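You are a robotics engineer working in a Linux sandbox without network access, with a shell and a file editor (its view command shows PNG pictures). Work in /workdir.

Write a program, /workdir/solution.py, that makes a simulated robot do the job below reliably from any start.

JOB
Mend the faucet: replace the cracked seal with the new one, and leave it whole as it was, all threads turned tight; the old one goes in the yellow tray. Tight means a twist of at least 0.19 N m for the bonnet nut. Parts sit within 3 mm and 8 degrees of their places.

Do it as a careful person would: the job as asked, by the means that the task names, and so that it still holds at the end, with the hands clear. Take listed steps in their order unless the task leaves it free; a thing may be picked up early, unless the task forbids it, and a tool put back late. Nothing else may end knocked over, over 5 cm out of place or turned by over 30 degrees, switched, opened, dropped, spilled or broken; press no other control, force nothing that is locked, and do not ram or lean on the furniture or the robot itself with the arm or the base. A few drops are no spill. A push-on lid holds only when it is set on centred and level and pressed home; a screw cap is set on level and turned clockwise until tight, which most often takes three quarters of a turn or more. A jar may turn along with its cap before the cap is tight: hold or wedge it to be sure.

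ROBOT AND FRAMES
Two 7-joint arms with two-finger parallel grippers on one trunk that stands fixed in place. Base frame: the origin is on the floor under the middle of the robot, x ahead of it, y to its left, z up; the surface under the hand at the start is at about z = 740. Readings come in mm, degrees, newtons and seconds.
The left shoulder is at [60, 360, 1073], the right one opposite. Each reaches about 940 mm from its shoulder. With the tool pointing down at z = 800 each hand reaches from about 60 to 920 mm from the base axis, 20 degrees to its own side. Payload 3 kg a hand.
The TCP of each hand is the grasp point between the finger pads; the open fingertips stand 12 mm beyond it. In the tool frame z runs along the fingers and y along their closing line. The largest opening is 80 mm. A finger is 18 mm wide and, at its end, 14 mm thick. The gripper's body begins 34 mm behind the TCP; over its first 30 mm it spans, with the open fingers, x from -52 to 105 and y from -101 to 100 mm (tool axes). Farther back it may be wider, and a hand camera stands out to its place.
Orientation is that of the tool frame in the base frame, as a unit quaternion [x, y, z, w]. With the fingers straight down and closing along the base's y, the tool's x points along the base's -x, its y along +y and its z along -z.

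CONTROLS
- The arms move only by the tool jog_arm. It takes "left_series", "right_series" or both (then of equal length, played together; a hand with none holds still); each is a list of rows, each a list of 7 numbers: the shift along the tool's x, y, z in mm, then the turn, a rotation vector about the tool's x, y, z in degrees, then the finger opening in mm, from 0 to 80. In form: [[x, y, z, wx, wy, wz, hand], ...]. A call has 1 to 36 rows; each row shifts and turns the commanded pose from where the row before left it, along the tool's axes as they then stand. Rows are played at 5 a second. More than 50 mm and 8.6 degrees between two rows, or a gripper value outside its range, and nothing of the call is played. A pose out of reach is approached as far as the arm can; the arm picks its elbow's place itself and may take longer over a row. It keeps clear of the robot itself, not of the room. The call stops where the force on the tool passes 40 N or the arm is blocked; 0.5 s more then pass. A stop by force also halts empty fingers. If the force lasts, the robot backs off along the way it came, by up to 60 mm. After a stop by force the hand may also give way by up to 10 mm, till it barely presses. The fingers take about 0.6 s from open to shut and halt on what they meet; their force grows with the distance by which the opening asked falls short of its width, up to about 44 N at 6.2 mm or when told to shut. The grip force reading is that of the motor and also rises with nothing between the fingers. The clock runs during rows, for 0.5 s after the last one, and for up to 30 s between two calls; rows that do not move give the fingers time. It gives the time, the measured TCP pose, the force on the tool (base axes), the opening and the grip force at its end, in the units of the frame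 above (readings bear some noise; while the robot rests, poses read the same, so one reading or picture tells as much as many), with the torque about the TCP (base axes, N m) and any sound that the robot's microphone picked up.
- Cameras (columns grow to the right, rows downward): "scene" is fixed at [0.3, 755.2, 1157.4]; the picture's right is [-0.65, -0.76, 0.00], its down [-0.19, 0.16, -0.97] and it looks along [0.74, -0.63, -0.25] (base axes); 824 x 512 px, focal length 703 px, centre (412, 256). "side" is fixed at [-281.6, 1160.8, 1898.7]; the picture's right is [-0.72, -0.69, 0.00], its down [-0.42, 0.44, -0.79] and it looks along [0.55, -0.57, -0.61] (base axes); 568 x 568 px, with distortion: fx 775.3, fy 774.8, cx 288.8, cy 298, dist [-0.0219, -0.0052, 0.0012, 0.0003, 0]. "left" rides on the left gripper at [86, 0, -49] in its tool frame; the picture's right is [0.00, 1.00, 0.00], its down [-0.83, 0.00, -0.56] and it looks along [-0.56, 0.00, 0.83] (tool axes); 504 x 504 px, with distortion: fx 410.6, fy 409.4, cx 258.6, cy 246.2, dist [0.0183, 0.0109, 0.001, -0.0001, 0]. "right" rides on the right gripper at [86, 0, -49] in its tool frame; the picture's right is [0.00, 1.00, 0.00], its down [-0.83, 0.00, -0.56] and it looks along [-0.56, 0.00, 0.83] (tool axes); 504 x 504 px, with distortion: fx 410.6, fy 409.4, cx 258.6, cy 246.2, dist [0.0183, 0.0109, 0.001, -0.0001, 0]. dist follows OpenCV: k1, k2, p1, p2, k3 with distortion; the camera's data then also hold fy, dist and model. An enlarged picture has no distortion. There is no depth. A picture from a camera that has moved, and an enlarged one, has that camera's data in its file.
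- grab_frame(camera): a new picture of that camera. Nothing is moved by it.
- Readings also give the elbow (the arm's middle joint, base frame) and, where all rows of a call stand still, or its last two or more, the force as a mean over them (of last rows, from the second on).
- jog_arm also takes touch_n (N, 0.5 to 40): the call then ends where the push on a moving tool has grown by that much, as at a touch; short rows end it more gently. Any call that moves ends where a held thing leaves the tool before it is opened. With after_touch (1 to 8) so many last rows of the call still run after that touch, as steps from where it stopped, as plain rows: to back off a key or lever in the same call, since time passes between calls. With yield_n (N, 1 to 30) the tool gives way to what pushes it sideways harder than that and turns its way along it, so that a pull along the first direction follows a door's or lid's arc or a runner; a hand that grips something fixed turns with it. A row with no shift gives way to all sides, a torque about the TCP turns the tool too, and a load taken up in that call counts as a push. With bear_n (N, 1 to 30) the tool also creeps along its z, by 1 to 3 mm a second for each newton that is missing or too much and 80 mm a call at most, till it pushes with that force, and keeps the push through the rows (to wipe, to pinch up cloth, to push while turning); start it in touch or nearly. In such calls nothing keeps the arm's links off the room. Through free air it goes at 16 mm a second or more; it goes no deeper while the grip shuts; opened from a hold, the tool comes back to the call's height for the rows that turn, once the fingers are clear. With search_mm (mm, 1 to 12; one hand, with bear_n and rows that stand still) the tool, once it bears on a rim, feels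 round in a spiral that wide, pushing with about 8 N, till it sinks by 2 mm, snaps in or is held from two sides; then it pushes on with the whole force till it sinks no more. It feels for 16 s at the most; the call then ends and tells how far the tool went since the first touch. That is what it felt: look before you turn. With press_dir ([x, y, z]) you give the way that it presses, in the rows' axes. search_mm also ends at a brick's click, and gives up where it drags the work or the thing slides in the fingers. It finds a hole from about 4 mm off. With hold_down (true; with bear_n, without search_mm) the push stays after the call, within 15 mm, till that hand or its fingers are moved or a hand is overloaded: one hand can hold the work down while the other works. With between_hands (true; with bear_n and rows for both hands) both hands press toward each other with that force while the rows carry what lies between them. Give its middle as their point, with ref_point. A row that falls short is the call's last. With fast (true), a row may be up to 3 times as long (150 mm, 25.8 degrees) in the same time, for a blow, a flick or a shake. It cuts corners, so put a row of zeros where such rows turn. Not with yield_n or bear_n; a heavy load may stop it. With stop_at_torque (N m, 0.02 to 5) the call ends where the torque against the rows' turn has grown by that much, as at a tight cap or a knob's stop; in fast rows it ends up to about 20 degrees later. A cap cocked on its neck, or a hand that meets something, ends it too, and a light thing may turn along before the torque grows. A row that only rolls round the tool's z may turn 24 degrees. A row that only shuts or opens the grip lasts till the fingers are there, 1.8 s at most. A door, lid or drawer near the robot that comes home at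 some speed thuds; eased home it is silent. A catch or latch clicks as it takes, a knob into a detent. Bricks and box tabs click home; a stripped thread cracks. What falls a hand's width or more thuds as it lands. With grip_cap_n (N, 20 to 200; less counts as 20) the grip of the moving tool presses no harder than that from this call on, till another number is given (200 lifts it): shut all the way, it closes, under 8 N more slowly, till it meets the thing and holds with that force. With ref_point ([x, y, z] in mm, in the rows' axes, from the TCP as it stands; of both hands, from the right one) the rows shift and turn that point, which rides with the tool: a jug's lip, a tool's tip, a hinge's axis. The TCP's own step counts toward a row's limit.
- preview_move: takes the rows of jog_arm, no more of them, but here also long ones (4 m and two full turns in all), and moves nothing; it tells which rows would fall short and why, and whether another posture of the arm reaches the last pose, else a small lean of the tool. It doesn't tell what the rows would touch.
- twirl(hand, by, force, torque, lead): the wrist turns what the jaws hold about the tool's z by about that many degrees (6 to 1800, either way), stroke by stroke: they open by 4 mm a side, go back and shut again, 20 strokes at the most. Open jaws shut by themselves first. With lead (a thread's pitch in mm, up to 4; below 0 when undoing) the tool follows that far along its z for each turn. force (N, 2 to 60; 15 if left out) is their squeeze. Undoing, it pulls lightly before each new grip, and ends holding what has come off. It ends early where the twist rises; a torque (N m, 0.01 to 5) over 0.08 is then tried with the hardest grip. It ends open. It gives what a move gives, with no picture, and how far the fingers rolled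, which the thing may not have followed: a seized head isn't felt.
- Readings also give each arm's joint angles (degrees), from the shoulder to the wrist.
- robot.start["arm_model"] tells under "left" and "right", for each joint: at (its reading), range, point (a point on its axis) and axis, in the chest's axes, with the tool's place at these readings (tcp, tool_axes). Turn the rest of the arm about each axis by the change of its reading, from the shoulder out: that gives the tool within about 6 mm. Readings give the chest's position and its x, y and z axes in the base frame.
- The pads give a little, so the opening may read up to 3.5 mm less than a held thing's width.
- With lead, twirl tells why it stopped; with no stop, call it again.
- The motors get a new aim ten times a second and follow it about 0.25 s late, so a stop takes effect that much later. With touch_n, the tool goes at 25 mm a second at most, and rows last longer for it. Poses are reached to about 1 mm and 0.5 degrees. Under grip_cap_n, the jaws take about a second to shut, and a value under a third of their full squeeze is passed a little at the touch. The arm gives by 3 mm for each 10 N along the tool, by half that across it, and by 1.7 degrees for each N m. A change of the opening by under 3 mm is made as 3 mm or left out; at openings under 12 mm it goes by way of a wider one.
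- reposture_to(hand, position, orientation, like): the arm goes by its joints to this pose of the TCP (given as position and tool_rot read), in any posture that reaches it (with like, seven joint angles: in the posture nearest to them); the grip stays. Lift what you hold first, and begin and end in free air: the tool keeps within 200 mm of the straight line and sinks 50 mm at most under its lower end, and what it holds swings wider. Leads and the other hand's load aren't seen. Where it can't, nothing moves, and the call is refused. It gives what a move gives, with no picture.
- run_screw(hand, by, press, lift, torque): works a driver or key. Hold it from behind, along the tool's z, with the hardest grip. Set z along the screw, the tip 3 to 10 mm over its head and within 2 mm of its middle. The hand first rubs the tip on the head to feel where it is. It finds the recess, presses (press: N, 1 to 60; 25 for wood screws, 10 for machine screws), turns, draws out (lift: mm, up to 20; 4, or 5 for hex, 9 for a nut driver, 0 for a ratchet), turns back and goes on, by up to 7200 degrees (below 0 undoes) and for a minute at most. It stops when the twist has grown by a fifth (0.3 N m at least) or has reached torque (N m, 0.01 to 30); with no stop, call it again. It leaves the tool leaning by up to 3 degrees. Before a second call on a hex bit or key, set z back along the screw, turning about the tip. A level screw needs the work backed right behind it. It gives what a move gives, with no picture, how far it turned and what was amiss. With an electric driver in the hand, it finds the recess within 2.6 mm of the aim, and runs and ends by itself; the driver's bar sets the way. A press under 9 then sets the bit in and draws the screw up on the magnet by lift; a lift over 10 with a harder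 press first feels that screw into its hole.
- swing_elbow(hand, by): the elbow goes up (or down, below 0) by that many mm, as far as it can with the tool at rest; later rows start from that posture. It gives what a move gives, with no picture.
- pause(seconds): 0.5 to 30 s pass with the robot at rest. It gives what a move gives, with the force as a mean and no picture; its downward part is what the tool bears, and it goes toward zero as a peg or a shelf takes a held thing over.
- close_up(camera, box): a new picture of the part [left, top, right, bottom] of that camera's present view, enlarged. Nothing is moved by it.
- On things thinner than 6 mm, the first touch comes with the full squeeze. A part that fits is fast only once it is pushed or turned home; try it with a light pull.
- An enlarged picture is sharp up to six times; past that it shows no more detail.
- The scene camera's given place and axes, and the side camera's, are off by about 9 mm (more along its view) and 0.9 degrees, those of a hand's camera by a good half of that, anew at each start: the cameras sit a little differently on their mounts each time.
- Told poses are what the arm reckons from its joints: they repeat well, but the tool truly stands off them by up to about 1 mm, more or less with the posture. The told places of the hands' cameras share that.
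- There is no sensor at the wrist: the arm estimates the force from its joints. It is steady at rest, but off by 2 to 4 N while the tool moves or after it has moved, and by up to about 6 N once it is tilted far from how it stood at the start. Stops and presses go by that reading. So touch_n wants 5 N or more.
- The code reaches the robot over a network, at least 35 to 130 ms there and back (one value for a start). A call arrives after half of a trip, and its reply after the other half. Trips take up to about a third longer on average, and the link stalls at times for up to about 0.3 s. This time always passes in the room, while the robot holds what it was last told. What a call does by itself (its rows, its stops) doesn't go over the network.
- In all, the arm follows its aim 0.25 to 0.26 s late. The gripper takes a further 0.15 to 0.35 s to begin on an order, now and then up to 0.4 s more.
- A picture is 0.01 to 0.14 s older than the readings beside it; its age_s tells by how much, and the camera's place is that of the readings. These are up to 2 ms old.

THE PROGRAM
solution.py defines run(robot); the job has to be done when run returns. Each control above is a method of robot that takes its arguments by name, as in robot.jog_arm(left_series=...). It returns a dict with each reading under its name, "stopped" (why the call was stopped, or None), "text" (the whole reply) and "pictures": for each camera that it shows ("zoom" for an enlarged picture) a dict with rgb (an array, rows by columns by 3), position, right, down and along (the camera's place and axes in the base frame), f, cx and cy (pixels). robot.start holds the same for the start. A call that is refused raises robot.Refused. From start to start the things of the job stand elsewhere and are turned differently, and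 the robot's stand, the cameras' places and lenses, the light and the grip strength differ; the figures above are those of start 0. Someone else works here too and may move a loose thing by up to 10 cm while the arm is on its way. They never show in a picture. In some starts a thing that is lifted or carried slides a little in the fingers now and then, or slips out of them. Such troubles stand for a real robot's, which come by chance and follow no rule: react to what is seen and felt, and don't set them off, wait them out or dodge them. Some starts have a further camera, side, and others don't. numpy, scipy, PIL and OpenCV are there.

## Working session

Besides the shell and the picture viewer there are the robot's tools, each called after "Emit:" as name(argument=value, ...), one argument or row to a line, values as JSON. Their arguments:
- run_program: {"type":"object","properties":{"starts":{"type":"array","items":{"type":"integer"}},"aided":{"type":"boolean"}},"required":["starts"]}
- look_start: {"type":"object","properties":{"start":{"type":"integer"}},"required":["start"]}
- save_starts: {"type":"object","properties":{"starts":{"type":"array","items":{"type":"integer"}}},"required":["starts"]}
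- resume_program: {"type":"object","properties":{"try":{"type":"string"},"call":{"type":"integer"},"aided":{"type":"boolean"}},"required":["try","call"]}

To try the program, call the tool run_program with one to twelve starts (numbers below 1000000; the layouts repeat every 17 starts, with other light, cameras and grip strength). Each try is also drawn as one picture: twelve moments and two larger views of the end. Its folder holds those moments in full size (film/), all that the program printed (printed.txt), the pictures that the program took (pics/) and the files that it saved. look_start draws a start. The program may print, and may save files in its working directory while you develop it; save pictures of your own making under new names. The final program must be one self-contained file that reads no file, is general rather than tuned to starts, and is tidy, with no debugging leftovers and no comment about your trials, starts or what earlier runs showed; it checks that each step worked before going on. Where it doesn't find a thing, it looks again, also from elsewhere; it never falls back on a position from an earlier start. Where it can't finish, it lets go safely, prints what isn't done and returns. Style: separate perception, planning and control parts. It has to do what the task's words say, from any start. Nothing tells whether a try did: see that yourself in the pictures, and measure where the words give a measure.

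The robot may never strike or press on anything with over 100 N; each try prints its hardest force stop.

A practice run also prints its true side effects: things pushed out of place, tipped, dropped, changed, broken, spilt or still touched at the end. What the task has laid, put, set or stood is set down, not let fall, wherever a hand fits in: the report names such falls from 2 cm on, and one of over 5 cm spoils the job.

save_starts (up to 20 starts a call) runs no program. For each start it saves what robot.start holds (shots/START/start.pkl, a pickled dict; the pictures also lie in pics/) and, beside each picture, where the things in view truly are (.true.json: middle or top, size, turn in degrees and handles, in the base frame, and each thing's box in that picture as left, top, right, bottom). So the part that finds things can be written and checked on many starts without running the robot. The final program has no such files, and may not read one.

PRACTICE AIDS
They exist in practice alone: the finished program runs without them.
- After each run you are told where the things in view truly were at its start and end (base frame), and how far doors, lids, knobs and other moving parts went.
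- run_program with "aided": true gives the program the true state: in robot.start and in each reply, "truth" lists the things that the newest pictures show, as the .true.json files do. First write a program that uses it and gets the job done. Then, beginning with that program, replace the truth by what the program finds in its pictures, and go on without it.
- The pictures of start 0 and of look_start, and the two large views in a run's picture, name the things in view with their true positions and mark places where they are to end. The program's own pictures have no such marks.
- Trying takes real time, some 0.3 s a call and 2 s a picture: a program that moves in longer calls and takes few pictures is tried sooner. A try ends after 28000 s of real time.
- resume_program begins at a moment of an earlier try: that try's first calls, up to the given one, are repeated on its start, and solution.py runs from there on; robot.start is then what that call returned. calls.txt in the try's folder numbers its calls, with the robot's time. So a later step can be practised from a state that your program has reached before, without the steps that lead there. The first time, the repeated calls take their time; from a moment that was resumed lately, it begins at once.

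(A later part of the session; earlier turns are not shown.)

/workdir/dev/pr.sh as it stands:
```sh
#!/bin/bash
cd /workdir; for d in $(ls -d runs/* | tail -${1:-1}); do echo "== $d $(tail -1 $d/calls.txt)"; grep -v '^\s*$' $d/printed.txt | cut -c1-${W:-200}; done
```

Emit:
run_program(
  starts=[18,2,21,24,25,26,28,29,30,31,32,33],
  aided=true,
)

```text
start 18: the program ran to its end; ended at 44 s after 37 calls; force stops 0; side effects: none; picture: runs/036_start18/film.png
truly, at the start (base frame, mm): new seal middle [757.0, 20.0, 745.0], turned 62.0 degrees; faucet handle middle [670.0, 57.0, 936.0], turned -90.0 degrees; trim sleeve middle [670.0, 20.0, 879.0], turned -90.0 degrees; scrap top [599.0, -276.0, 744.0], turned 130.0 degrees; yellow tray middle [599.0, -276.0, 752.0], turned 130.0 degrees; faucet leaflet middle [906.0, 277.0, 873.0], turned -95.0 degrees
truly, at the end (base frame, mm): new seal middle [757.0, 20.0, 745.0], turned 62.0 degrees; faucet handle middle [670.0, 57.0, 936.0], turned -90.0 degrees; trim sleeve middle [670.0, 20.0, 879.0], turned -90.0 degrees; scrap top [599.0, -276.0, 744.0], turned 130.0 degrees; faucet leaflet middle [906.0, 277.0, 873.0], turned -95.0 degrees; yellow tray middle [599.0, -276.0, 752.0], turned 130.0 degrees

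start 2: the program ran to its end; ended at 38 s after 32 calls; force stops 2, the hardest at 89 N; side effects: none; picture: runs/036_start2/film.png
truly, at the start (base frame, mm): new seal middle [646.0, -20.0, 744.0], turned 36.0 degrees; faucet handle middle [720.0, 157.0, 936.0], turned -90.0 degrees; trim sleeve middle [720.0, 120.0, 879.0], turned -90.0 degrees; scrap top [757.0, -102.0, 744.0], turned -171.0 degrees; yellow tray middle [757.0, -102.0, 752.0], turned -171.0 degrees
truly, at the end (base frame, mm): new seal middle [646.0, -20.0, 744.0], turned 36.0 degrees; faucet handle middle [720.0, 157.0, 936.0], turned -90.0 degrees; trim sleeve middle [720.0, 120.0, 879.0], turned -90.0 degrees; scrap top [757.0, -102.0, 744.0], turned -171.0 degrees; yellow tray middle [757.0, -102.0, 752.0], turned -171.0 degrees; faucet leaflet middle [910.0, 422.0, 873.0], turned -102.0 degrees

start 21: the program ran to its end; ended at 43 s after 37 calls; force stops 0; side effects: none; picture: runs/036_start21/film.png
truly, at the start (base frame, mm): new seal middle [553.0, 72.0, 744.0], turned 117.0 degrees; faucet handle middle [670.0, 57.0, 936.0], turned -90.0 degrees; trim sleeve middle [670.0, 20.0, 879.0], turned -90.0 degrees; scrap top [704.0, -174.0, 744.0], turned -71.0 degrees
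truly, at the end (base frame, mm): new seal middle [553.0, 72.0, 744.0], turned 117.0 degrees; faucet handle middle [670.0, 57.0, 936.0], turned -90.0 degrees; trim sleeve middle [670.0, 20.0, 879.0], turned -90.0 degrees; scrap top [704.0, -174.0, 744.0], turned -71.0 degrees; yellow tray middle [704.0, -174.0, 752.0], turned -71.0 degrees; faucet leaflet middle [756.0, 363.0, 873.0], turned -92.0 degrees

start 24: the program ran to its end; ended at 44 s after 37 calls; force stops 0; side effects: none; picture: runs/036_start24/film.png
truly, at the start (base frame, mm): new seal middle [711.0, -218.0, 744.0], turned 99.0 degrees; faucet handle middle [670.0, 7.0, 936.0], turned -90.0 degrees; trim sleeve middle [670.0, -30.0, 879.0], turned -90.0 degrees; scrap top [911.0, -172.0, 744.0], turned -102.0 degrees; faucet leaflet middle [885.0, 259.0, 873.0], turned -80.0 degrees
truly, at the end (base frame, mm): new seal middle [711.0, -218.0, 744.0], turned 99.0 degrees; faucet handle middle [670.0, 7.0, 936.0], turned -90.0 degrees; trim sleeve middle [670.0, -30.0, 879.0], turned -90.0 degrees; scrap top [911.0, -172.0, 744.0], turned -102.0 degrees; yellow tray middle [911.0, -172.0, 752.0], turned -102.0 degrees; faucet leaflet middle [885.0, 259.0, 873.0], turned -80.0 degrees

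start 25: the program ran to its end; ended at 43 s after 37 calls; force stops 0; side effects: none; picture: runs/036_start25/film.png
truly, at the start (base frame, mm): new seal middle [690.0, -61.0, 744.0], turned -75.0 degrees; faucet handle middle [720.0, 107.0, 936.0], turned -90.0 degrees; trim sleeve middle [720.0, 70.0, 879.0], turned -90.0 degrees; scrap top [810.0, -141.0, 744.0], turned -76.0 degrees
truly, at the end (base frame, mm): new seal middle [690.0, -61.0, 744.0], turned -75.0 degrees; faucet handle middle [720.0, 107.0, 936.0], turned -90.0 degrees; trim sleeve middle [720.0, 70.0, 879.0], turned -90.0 degrees; scrap top [810.0, -141.0, 744.0], turned -76.0 degrees; yellow tray middle [810.0, -141.0, 752.0], turned -76.0 degrees

start 26: the program ran to its end; ended at 44 s after 37 calls; force stops 0; side effects: none; picture: runs/036_start26/film.png
truly, at the start (base frame, mm): new seal middle [645.0, -254.0, 744.0], turned 26.0 degrees; faucet handle middle [670.0, 57.0, 936.0], turned -90.0 degrees; trim sleeve middle [670.0, 20.0, 879.0], turned -90.0 degrees; scrap top [866.0, -87.0, 744.0], turned 8.0 degrees
truly, at the end (base frame, mm): new seal middle [645.0, -254.0, 744.0], turned 26.0 degrees; faucet handle middle [670.0, 57.0, 936.0], turned -90.0 degrees; trim sleeve middle [670.0, 20.0, 879.0], turned -90.0 degrees; scrap top [866.0, -87.0, 744.0], turned 8.0 degrees; yellow tray middle [866.0, -87.0, 752.0], turned 8.0 degrees; faucet leaflet middle [807.0, 397.0, 873.0], turned -99.0 degrees

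start 28: the program ran to its end; ended at 38 s after 32 calls; force stops 2, the hardest at 42 N; side effects: none; picture: runs/036_start28/film.png
truly, at the start (base frame, mm): new seal middle [501.0, -31.0, 744.0], turned 57.0 degrees; faucet handle middle [720.0, 157.0, 936.0], turned -90.0 degrees; trim sleeve middle [720.0, 120.0, 879.0], turned -90.0 degrees; scrap top [837.0, -91.0, 744.0], turned -16.0 degrees
truly, at the end (base frame, mm): new seal middle [501.0, -31.0, 744.0], turned 57.0 degrees; faucet handle middle [720.0, 157.0, 936.0], turned -90.0 degrees; trim sleeve middle [720.0, 120.0, 879.0], turned -90.0 degrees; scrap top [837.0, -91.0, 744.0], turned -16.0 degrees; yellow tray middle [837.0, -91.0, 752.0], turned -16.0 degrees; faucet leaflet middle [898.0, 490.0, 873.0], turned -70.0 degrees

start 29: the program ran to its end; ended at 44 s after 37 calls; force stops 0; side effects: none; picture: runs/036_start29/film.png
truly, at the start (base frame, mm): new seal middle [773.0, -177.0, 744.0], turned 89.0 degrees; faucet handle middle [720.0, 57.0, 936.0], turned -90.0 degrees; trim sleeve middle [720.0, 20.0, 879.0], turned -90.0 degrees; scrap top [642.0, -156.0, 744.0], turned 174.0 degrees; yellow tray middle [642.0, -156.0, 752.0], turned 174.0 degrees
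truly, at the end (base frame, mm): new seal middle [773.0, -177.0, 744.0], turned 89.0 degrees; faucet handle middle [720.0, 57.0, 936.0], turned -90.0 degrees; trim sleeve middle [720.0, 20.0, 879.0], turned -90.0 degrees; scrap top [642.0, -156.0, 744.0], turned 174.0 degrees; yellow tray middle [642.0, -156.0, 752.0], turned 174.0 degrees

start 30: the program ran to its end; ended at 47 s after 37 calls; force stops 0; side effects: none; picture: runs/036_start30/film.png
truly, at the start (base frame, mm): new seal middle [725.0, -50.0, 744.0], turned -106.0 degrees; faucet handle middle [670.0, 107.0, 936.0], turned -90.0 degrees; trim sleeve middle [670.0, 70.0, 879.0], turned -90.0 degrees; scrap top [885.0, -57.0, 744.0], turned -74.0 degrees
truly, at the end (base frame, mm): new seal middle [725.0, -50.0, 744.0], turned -106.0 degrees; faucet handle middle [670.0, 107.0, 936.0], turned -90.0 degrees; trim sleeve middle [670.0, 70.0, 879.0], turned -90.0 degrees; scrap top [885.0, -57.0, 744.0], turned -74.0 degrees; yellow tray middle [885.0, -57.0, 752.0], turned -74.0 degrees; faucet leaflet middle [769.0, 422.0, 873.0], turned -77.0 degrees

start 31: the program ran to its end; ended at 45 s after 38 calls; force stops 1, the hardest at 48 N; side effects: none; picture: runs/036_start31/film.png
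truly, at the start (base frame, mm): new seal middle [570.0, -54.0, 744.0], turned 43.0 degrees; faucet handle middle [670.0, 157.0, 936.0], turned -90.0 degrees; trim sleeve middle [670.0, 120.0, 879.0], turned -90.0 degrees; scrap top [773.0, -78.0, 744.0], turned 49.0 degrees
truly, at the end (base frame, mm): new seal middle [570.0, -54.0, 744.0], turned 43.0 degrees; faucet handle middle [670.0, 157.0, 936.0], turned -90.0 degrees; trim sleeve middle [670.0, 120.0, 879.0], turned -90.0 degrees; scrap top [773.0, -78.0, 744.0], turned 49.0 degrees; yellow tray middle [773.0, -78.0, 752.0], turned 49.0 degrees

start 32: the program ran to its end; ended at 47 s after 38 calls; force stops 1, the hardest at 40 N; side effects: none; picture: runs/036_start32/film.png
truly, at the start (base frame, mm): new seal middle [583.0, 227.0, 744.0], turned -148.0 degrees; faucet handle middle [670.0, 157.0, 936.0], turned -90.0 degrees; trim sleeve middle [670.0, 120.0, 879.0], turned -90.0 degrees; scrap top [849.0, -57.0, 744.0], turned -87.0 degrees
truly, at the end (base frame, mm): new seal middle [583.0, 227.0, 744.0], turned -148.0 degrees; faucet handle middle [670.0, 157.0, 936.0], turned -90.0 degrees; trim sleeve middle [670.0, 120.0, 879.0], turned -90.0 degrees; scrap top [849.0, -57.0, 744.0], turned -87.0 degrees; yellow tray middle [849.0, -57.0, 752.0], turned -87.0 degrees; faucet leaflet middle [897.0, 415.0, 873.0], turned -85.0 degrees

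start 33: the program ran to its end; ended at 45 s after 37 calls; force stops 0; side effects: none; picture: runs/036_start33/film.png
truly, at the start (base frame, mm): new seal middle [863.0, 54.0, 744.0], turned -126.0 degrees; faucet handle middle [670.0, 107.0, 936.0], turned -90.0 degrees; trim sleeve middle [670.0, 70.0, 879.0], turned -90.0 degrees; scrap top [714.0, -170.0, 744.0], turned -57.0 degrees; faucet leaflet middle [855.0, 381.0, 873.0], turned -102.0 degrees; yellow tray middle [714.0, -170.0, 752.0], turned -57.0 degrees
truly, at the end (base frame, mm): new seal middle [863.0, 54.0, 744.0], turned -126.0 degrees; faucet handle middle [670.0, 107.0, 936.0], turned -90.0 degrees; trim sleeve middle [670.0, 70.0, 879.0], turned -90.0 degrees; scrap top [714.0, -170.0, 744.0], turned -57.0 degrees; yellow tray middle [714.0, -170.0, 752.0], turned -57.0 degrees; faucet leaflet middle [855.0, 381.0, 873.0], turned -102.0 degrees
```

```bash
cd /workdir && dev/pr.sh 12
```

```text
== runs/036_start18 37 44.0 s grab_frame
43.9
== runs/036_start2 32 38.4 s grab_frame
TROUBLE stopped in row 19 (right hand): the force on the tool passed its limit at 89 N (the readings are from after the stop); the commanded pose is now the measured one [ 330. -480. 1150.] [ 341.4 -4
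time_s: 18.5
left_position: [399.3, 400.1, 1199.5]
left_tool_rot: [0.001, 1.0, 0.002, -0.003]
left_ft_force: [0.4, 0.1, -0.9]
left_torque: [0.02, 0.11, 0.02]
left_finger_gap: 80.1
left_grip_force: 0.1
left_joint angles: [0.6, -39.6, -5.2, 136.0, -3.6, 83.7, -3.0]
left_elbow: [-77.9, 368.9, 1369.0]
r
again stopped in row 3 (right hand): the force on the tool passed its limit at 60 N (the readings are from after the stop); the commanded pose is now the measured one [ 339.2 -452.2 1142.2]
38.3
== runs/036_start21 37 43.4 s grab_frame
43.4
== runs/036_start24 37 43.6 s grab_frame
43.6
== runs/036_start25 37 43.2 s grab_frame
43.2
== runs/036_start26 37 43.6 s grab_frame
43.6
== runs/036_start28 32 37.5 s grab_frame
TROUBLE stopped in row 19 (right hand): the force on the tool passed its limit at 40 N (the readings are from after the stop); the commanded pose is now the measured one [ 330. -480. 1150.] [ 345.2 -4
time_s: 18.2
left_position: [399.8, 399.6, 1200.5]
left_tool_rot: [-0.004, 1.0, 0.001, -0.002]
left_ft_force: [2.2, 1.8, 0.2]
left_torque: [-0.37, 0.02, 0.07]
left_finger_gap: 80.1
left_grip_force: 0.0
left_joint angles: [0.7, -39.5, -5.3, 135.8, -3.5, 83.8, -2.6]
left_elbow: [-77.9, 369.0, 1369.0]
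again stopped in row 1 (right hand): the force on the tool passed its limit at 42 N (the readings are from after the stop); the commanded pose is now the measured one [ 344.  -450.1 1146.7]
37.4
== runs/036_start29 37 44.2 s grab_frame
44.2
== runs/036_start30 37 46.7 s grab_frame
46.6
== runs/036_start31 38 45.2 s grab_frame
TROUBLE stopped in row 18 (right hand): the arm was blocked; the commanded pose is now the measured one [ 330. -480. 1150.] [ 388.2 -338.3 1132.9] [ 0.04  0.23 -0.39] [16.4, -42.8, -10.2, 147.4, -7.0,
time_s: 25.5
left_position: [400.7, 400.1, 1200.9]
left_tool_rot: [0.002, 1.0, 0.001, -0.002]
left_ft_force: [-0.9, 0.4, -0.5]
left_torque: [-0.23, 0.07, 0.16]
left_finger_gap: 80.0
left_grip_force: 0.1
left_joint angles: [0.7, -39.3, -5.3, 135.7, -3.5, 83.7, -3.3]
left_elbow: [-76.8, 369.0, 1370.0]
again stopped in row 6 (right hand): the force on the tool passed its limit at 48 N (the readings are from after the stop); the commanded pose is now the measured one [ 340.  -450.3 1145.5]
45.2
== runs/036_start32 38 47.3 s grab_frame
TROUBLE stopped in row 18 (right hand): the arm was blocked; the commanded pose is now the measured one [ 330. -480. 1150.] [ 389.6 -335.9 1133.1] [ 0.25  0.07 -0.51] [16.8, -42.6, -10.3, 147.3, -6.9,
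time_s: 27.0
left_position: [398.8, 398.9, 1199.2]
left_tool_rot: [-0.002, 1.0, 0.0, 0.0]
left_ft_force: [0.7, 0.6, 2.1]
left_torque: [0.05, 0.1, 0.05]
left_finger_gap: 80.0
left_grip_force: 0.0
left_joint angles: [1.3, -39.9, -5.7, 136.3, -3.7, 83.4, -2.5]
left_elbow: [-79.0, 371.3, 1368.0]
right_p
again stopped in row 6 (right hand): the force on the tool passed its limit at 40 N (the readings are from after the stop); the commanded pose is now the measured one [ 341.1 -450.3 1146.4]
47.2
== runs/036_start33 37 44.5 s grab_frame
44.5
```

```bash
cd /workdir && grep -h TROUBLE runs/036_start{2,31,32}/printed.txt | cut -c60-400; cat runs/036_start31/calls.txt | sed -n 12,24p; ls runs/036_start31/film
```

```text
ol passed its limit at 89 N (the readings are from after the stop); the commanded pose is now the measured one [ 330. -480. 1150.] [ 341.4 -451.6 1143.5] [-2.23  1.91  5.17] [-3.1, -49.2, -10.0, 149.2, -10.2, 81.0, 6.9] [-127.1, -364.0, 1341.1] [-109.29 -284.76 1342.26]
; the commanded pose is now the measured one [ 330. -480. 1150.] [ 388.2 -338.3 1132.9] [ 0.04  0.23 -0.39] [16.4, -42.8, -10.2, 147.4, -7.0, 75.2, 31.1] [-84.9, -418.1, 1359.9] [-109.33 -284.82 1342.5 ]
; the commanded pose is now the measured one [ 330. -480. 1150.] [ 389.6 -335.9 1133.1] [ 0.25  0.07 -0.51] [16.8, -42.6, -10.3, 147.3, -6.9, 75.0, 31.5] [-83.1, -419.0, 1360.9] [-109.2  -284.54 1342.45]
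12 13.4 s jog_arm
13 13.4 s grab_frame
14 13.5 s preview_move
15 16.1 s jog_arm
16 16.1 s grab_frame
17 16.2 s preview_move
18 20.6 s jog_arm
19 20.6 s grab_frame
20 25.5 s jog_arm
21 27.5 s jog_arm
22 27.6 s preview_move
23 30.8 s jog_arm
24 30.8 s grab_frame
00_0s.png
01_7s.png
02_7s.png
03_13s.png
04_21s.png
05_28s.png
06_28s.png
07_33s.png
08_39s.png
09_45s.png
10_45s.png
11_45s.png
```

View /workdir/runs/036_start31/film.png

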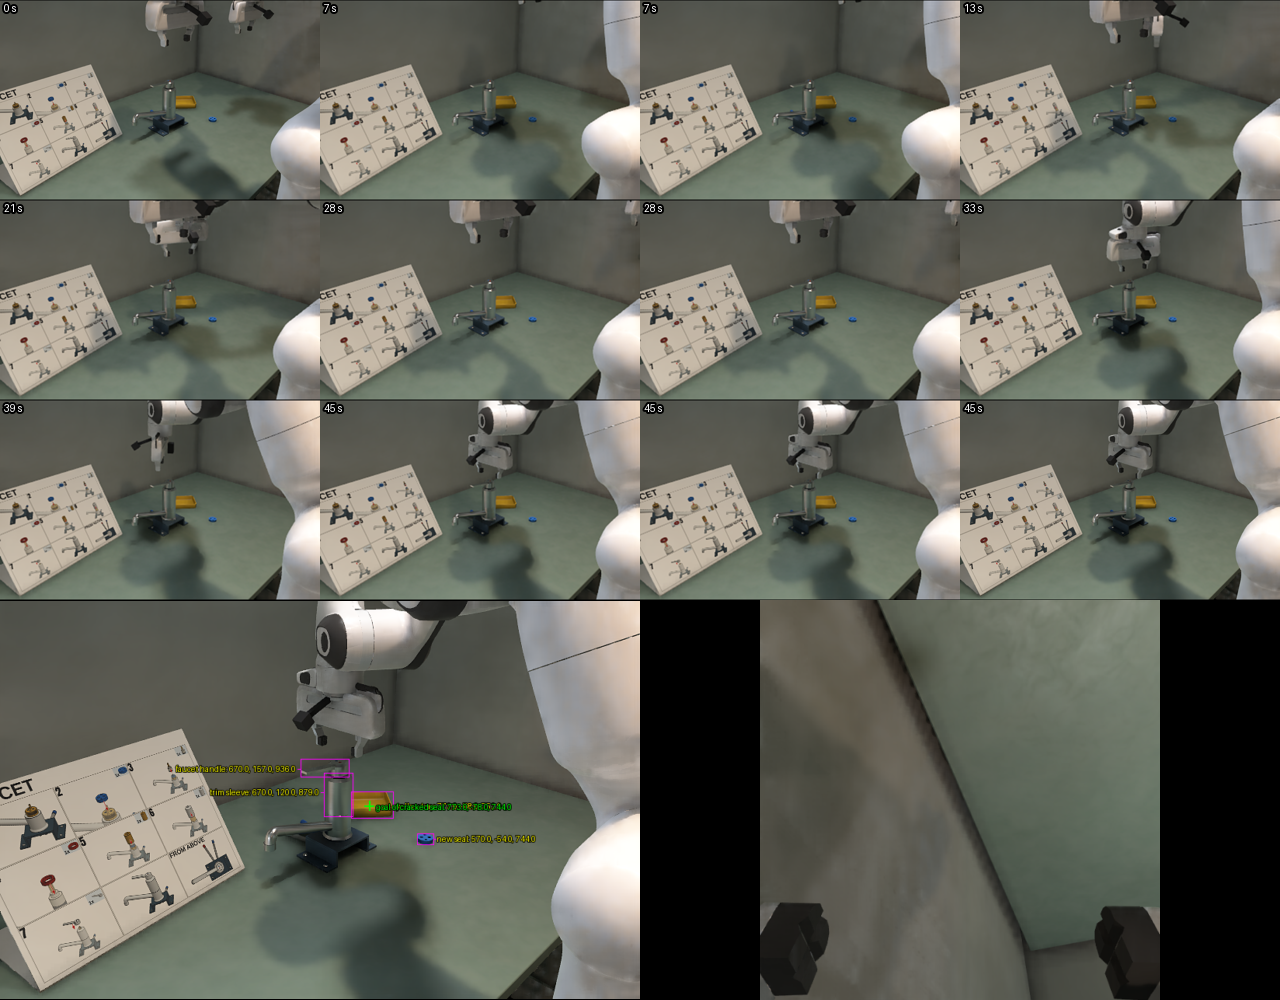

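```bash
cd /workdir; ls; ls src dev; cat src/10_geometry.py src/15_shapes.py
```

```text
dev
pics
runs
shots
solution.py
src
start0
v
vw.py
dev:
data.py
dims.json
dims.py
hk.sh
hooktest.py
joint.py
last.sh
lib.py
mk.sh
mounts.pkl
ortho.py
pr.sh
spy.py
stats_task.py
t_col.py
t_grid.py
vw.py
x.sh
xlib.py

src:
10_geometry.py
15_shapes.py
20_things.py
30_perception.py
40_planning.py
50_control.py
from functools import cache

import cv2
import numpy as np
from scipy.optimize import least_squares
from scipy.spatial import ConvexHull
from scipy.spatial.transform import Rotation

# ------------------------------------------------------------------ geometry
# Lengths are in mm, angles in degrees, forces in N; places are in the base frame.

TABLE = 740.0
UP = np.array([0.0, 0.0, 1.0])
FLIP = np.diag([1.0, -1.0, -1.0])


def turn(vector):
    """The rotation matrix of a rotation vector."""
    return Rotation.from_rotvec(vector, degrees=True).as_matrix()


def turn_vector(matrix):
    return Rotation.from_matrix(matrix).as_rotvec(degrees=True)


def unit(vector):
    return vector / np.maximum(np.linalg.norm(vector, axis=-1, keepdims=True), 1e-9)


def wrap(angle, period=360.0):
    return (angle + period / 2) % period - period / 2


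def bearing(vector):
    return np.degrees(np.arctan2(vector[1], vector[0]))


def swing(a, b):
    """The shortest turn that takes the unit vector a to b, as a rotation vector."""
    axis = np.cross(a, b)
    return unit(axis) * np.degrees(np.arctan2(np.linalg.norm(axis), a @ b))


class Pose:
    """A place p and an orientation R."""

    def __init__(self, p=(0, 0, 0), R=np.eye(3)):
        self.p, self.R = np.array(p, float), np.array(R, float)

    def __matmul__(self, other):
        return Pose(self.carry(other.p), self.R @ other.R)

    def inverse(self):
        return Pose(-self.R.T @ self.p, self.R.T)

    def carry(self, points):
        """Points of this frame, in the frame above."""
        return np.asarray(points) @ self.R.T + self.p

    def local(self, points):
        """Points of the frame above, in this frame."""
        return (np.asarray(points) - self.p) @ self.R

    def moved(self, shift):
        return Pose(self.p + shift, self.R)

    def raised(self, height):
        return self.moved(UP * height)

    def at_height(self, z):
        return self.raised(z - self.p[2])

    def turned(self, vector, pivot=None):
        pivot = self.p if pivot is None else pivot
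        R = turn(vector)
        return Pose(pivot + R @ (self.p - pivot), R @ self.R)

    @property
    def heading(self):
        return bearing(self.R[:, 0])

    @property
    def tilt(self):
        return np.linalg.norm(swing(UP, self.R[:, 2]))


def upright(point, heading=0.0):
    return Pose(point, turn(UP * heading))


def tool_pose(point, heading, lean=0.0):
    """Fingers down, the camera's side toward heading; a lean raises that side."""
    return Pose(point, turn(UP * heading) @ turn([0, -lean, 0]) @ FLIP)



class Solid:
    """The convex hull of some corners, in one colour."""

    def __init__(self, corners, colour):
        self.corners, self.colour = np.array(corners, float), colour
        self.low, self.high = self.corners.min(0), self.corners.max(0)
        hull = ConvexHull(self.corners)
        self.planes = np.unique(hull.equations.round(5), axis=0)
        marks = []
        for face, neighbours in enumerate(hull.neighbors):
            for k, other in enumerate(neighbours):
                normals = hull.equations[[face, other], :3]
                if other > face and normals[0] @ normals[1] < 0.9999:
                    a, b = self.corners[np.delete(hull.simplices[face], k)]
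                    length = np.linalg.norm(b - a)
                    count = int(min(length / 3 + 1, 30)) * (length > 0.3)
                    marks += [(a + (b - a) * (i + 0.5) / count, unit(b - a), *normals) for i in range(count)]
        self.marks = np.array(marks)

    def holds(self, points, margin):
        """Whether any of the points lies in it, or within the margin of it."""
        near = points[((points > self.low - margin) & (points < self.high + margin)).all(1)]
        return len(near) > 0 and (near @ self.planes[:, :3].T + self.planes[:, 3]).max(1).min() < margin

    def hit(self, eye, rays):
        """For each ray from the eye: how far it runs to this solid, and the normal there."""
        slope = rays @ self.planes[:, :3].T
        run = -(self.planes[:, :3] @ eye + self.planes[:, 3]) / np.where(slope == 0, 1e-12, slope)
        entries = np.where(slope < 0, run, -np.inf)
        entry, leaving = entries.max(1), np.where(slope < 0, np.inf, run).min(1)
        return np.where((entry < leaving) & (entry > 0), entry, np.inf), self.planes[entries.argmax(1), :3]


def rod(a, b, width, colour, end_width=None, sides=32):
    """A round or many-sided bar from a to b; plain numbers are heights on the z axis."""
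    a, b = (UP * end if np.isscalar(end) else np.array(end, float) for end in (a, b))
    angles = np.arange(sides) * 2 * np.pi / sides
    rim = np.c_[np.cos(angles), np.sin(angles), 0 * angles] @ turn(swing(UP, unit(b - a))).T / 2
    return Solid([*(a + rim * width), *(b + rim * (end_width or width))], colour)


def block(xs, ys, zs, colour):
    return Solid([(x, y, z) for x in xs for y in ys for z in zs], colour)


def spot(x, y, z, width, colour=None, sides=24):
    """A mark or the mouth of a hole on a level face."""
    return rod((x, y, z - 0.05), (x, y, z + 0.05), width, colour, sides=sides)


class Shape:
    """Solids that move as one; berth is the room to leave round them."""

    def __init__(self, *solids, berth=0.0):
        self.solids, self.berth = solids, berth
        self.corners = np.vstack([solid.corners for solid in solids])
        self.marks = np.vstack([solid.marks for solid in solids])
        self.low, self.high = self.corners.min(0), self.corners.max(0)
        self.middle = (self.low + self.high) / 2
        self.radius = np.linalg.norm(self.corners - self.middle, axis=1).max()

    def placed(self, pose):
        return [Solid(pose.carry(solid.corners), solid.colour) for solid in self.solids]

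    def lowest(self, pose):
        return pose.carry(self.corners)[:, 2].min()

    def resting(self, pose, level=TABLE):
        """The pose, raised or lowered till the shape just touches that level."""
        return pose.raised(level - self.lowest(pose))

    def pierced(self, other, pose, margin):
        """Whether an edge of the other shape, at this pose in our frame, comes within the margin."""
        corners = pose.carry(other.corners)
        if (corners.min(0) > self.high + margin).any() or (corners.max(0) < self.low - margin).any():
            return False
        points = np.vstack([corners, pose.carry(other.marks[::2, 0])])
        points = points[((points > self.low - margin) & (points < self.high + margin)).all(1)]
        return len(points) > 0 and any(solid.holds(points, margin) for solid in self.solids)

    def meets(self, pose, other, other_pose, margin):
        margin += self.berth + other.berth
        apart = np.linalg.norm(pose.carry(self.middle) - other_pose.carry(other.middle))
        if apart > self.radius + other.radius + margin:
            return False
        between = pose.inverse() @ other_pose
        return self.pierced(other, between, margin) or other.pierced(self, between.inverse(), margin)

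    def hit(self, pose, eye, rays):
        """For each ray from the eye: how far it runs to the shape, the solid it meets, the normal."""
        runs, normals = zip(*(solid.hit(pose.local(eye), rays @ pose.R) for solid in self.solids))
        first, every = np.argmin(runs, axis=0), np.arange(len(rays))
        return np.array(runs)[first, every], first, np.array(normals)[first, every] @ pose.R.T

    def edges(self, pose, eye):
        """Points on the outline and the creases that face the eye, and their directions."""
        points, directions, left, right = self.marks.transpose(1, 0, 2)
        sight = unit(pose.local(eye) - points)
        facing = np.array([(left * sight).sum(1), (right * sight).sum(1)])
        crease = (left * right).sum(1) < 0.93
        chosen = np.where(crease, facing.max(0) > 0.1, facing.prod(0) < 0)
        return points[chosen], directions[chosen]
```

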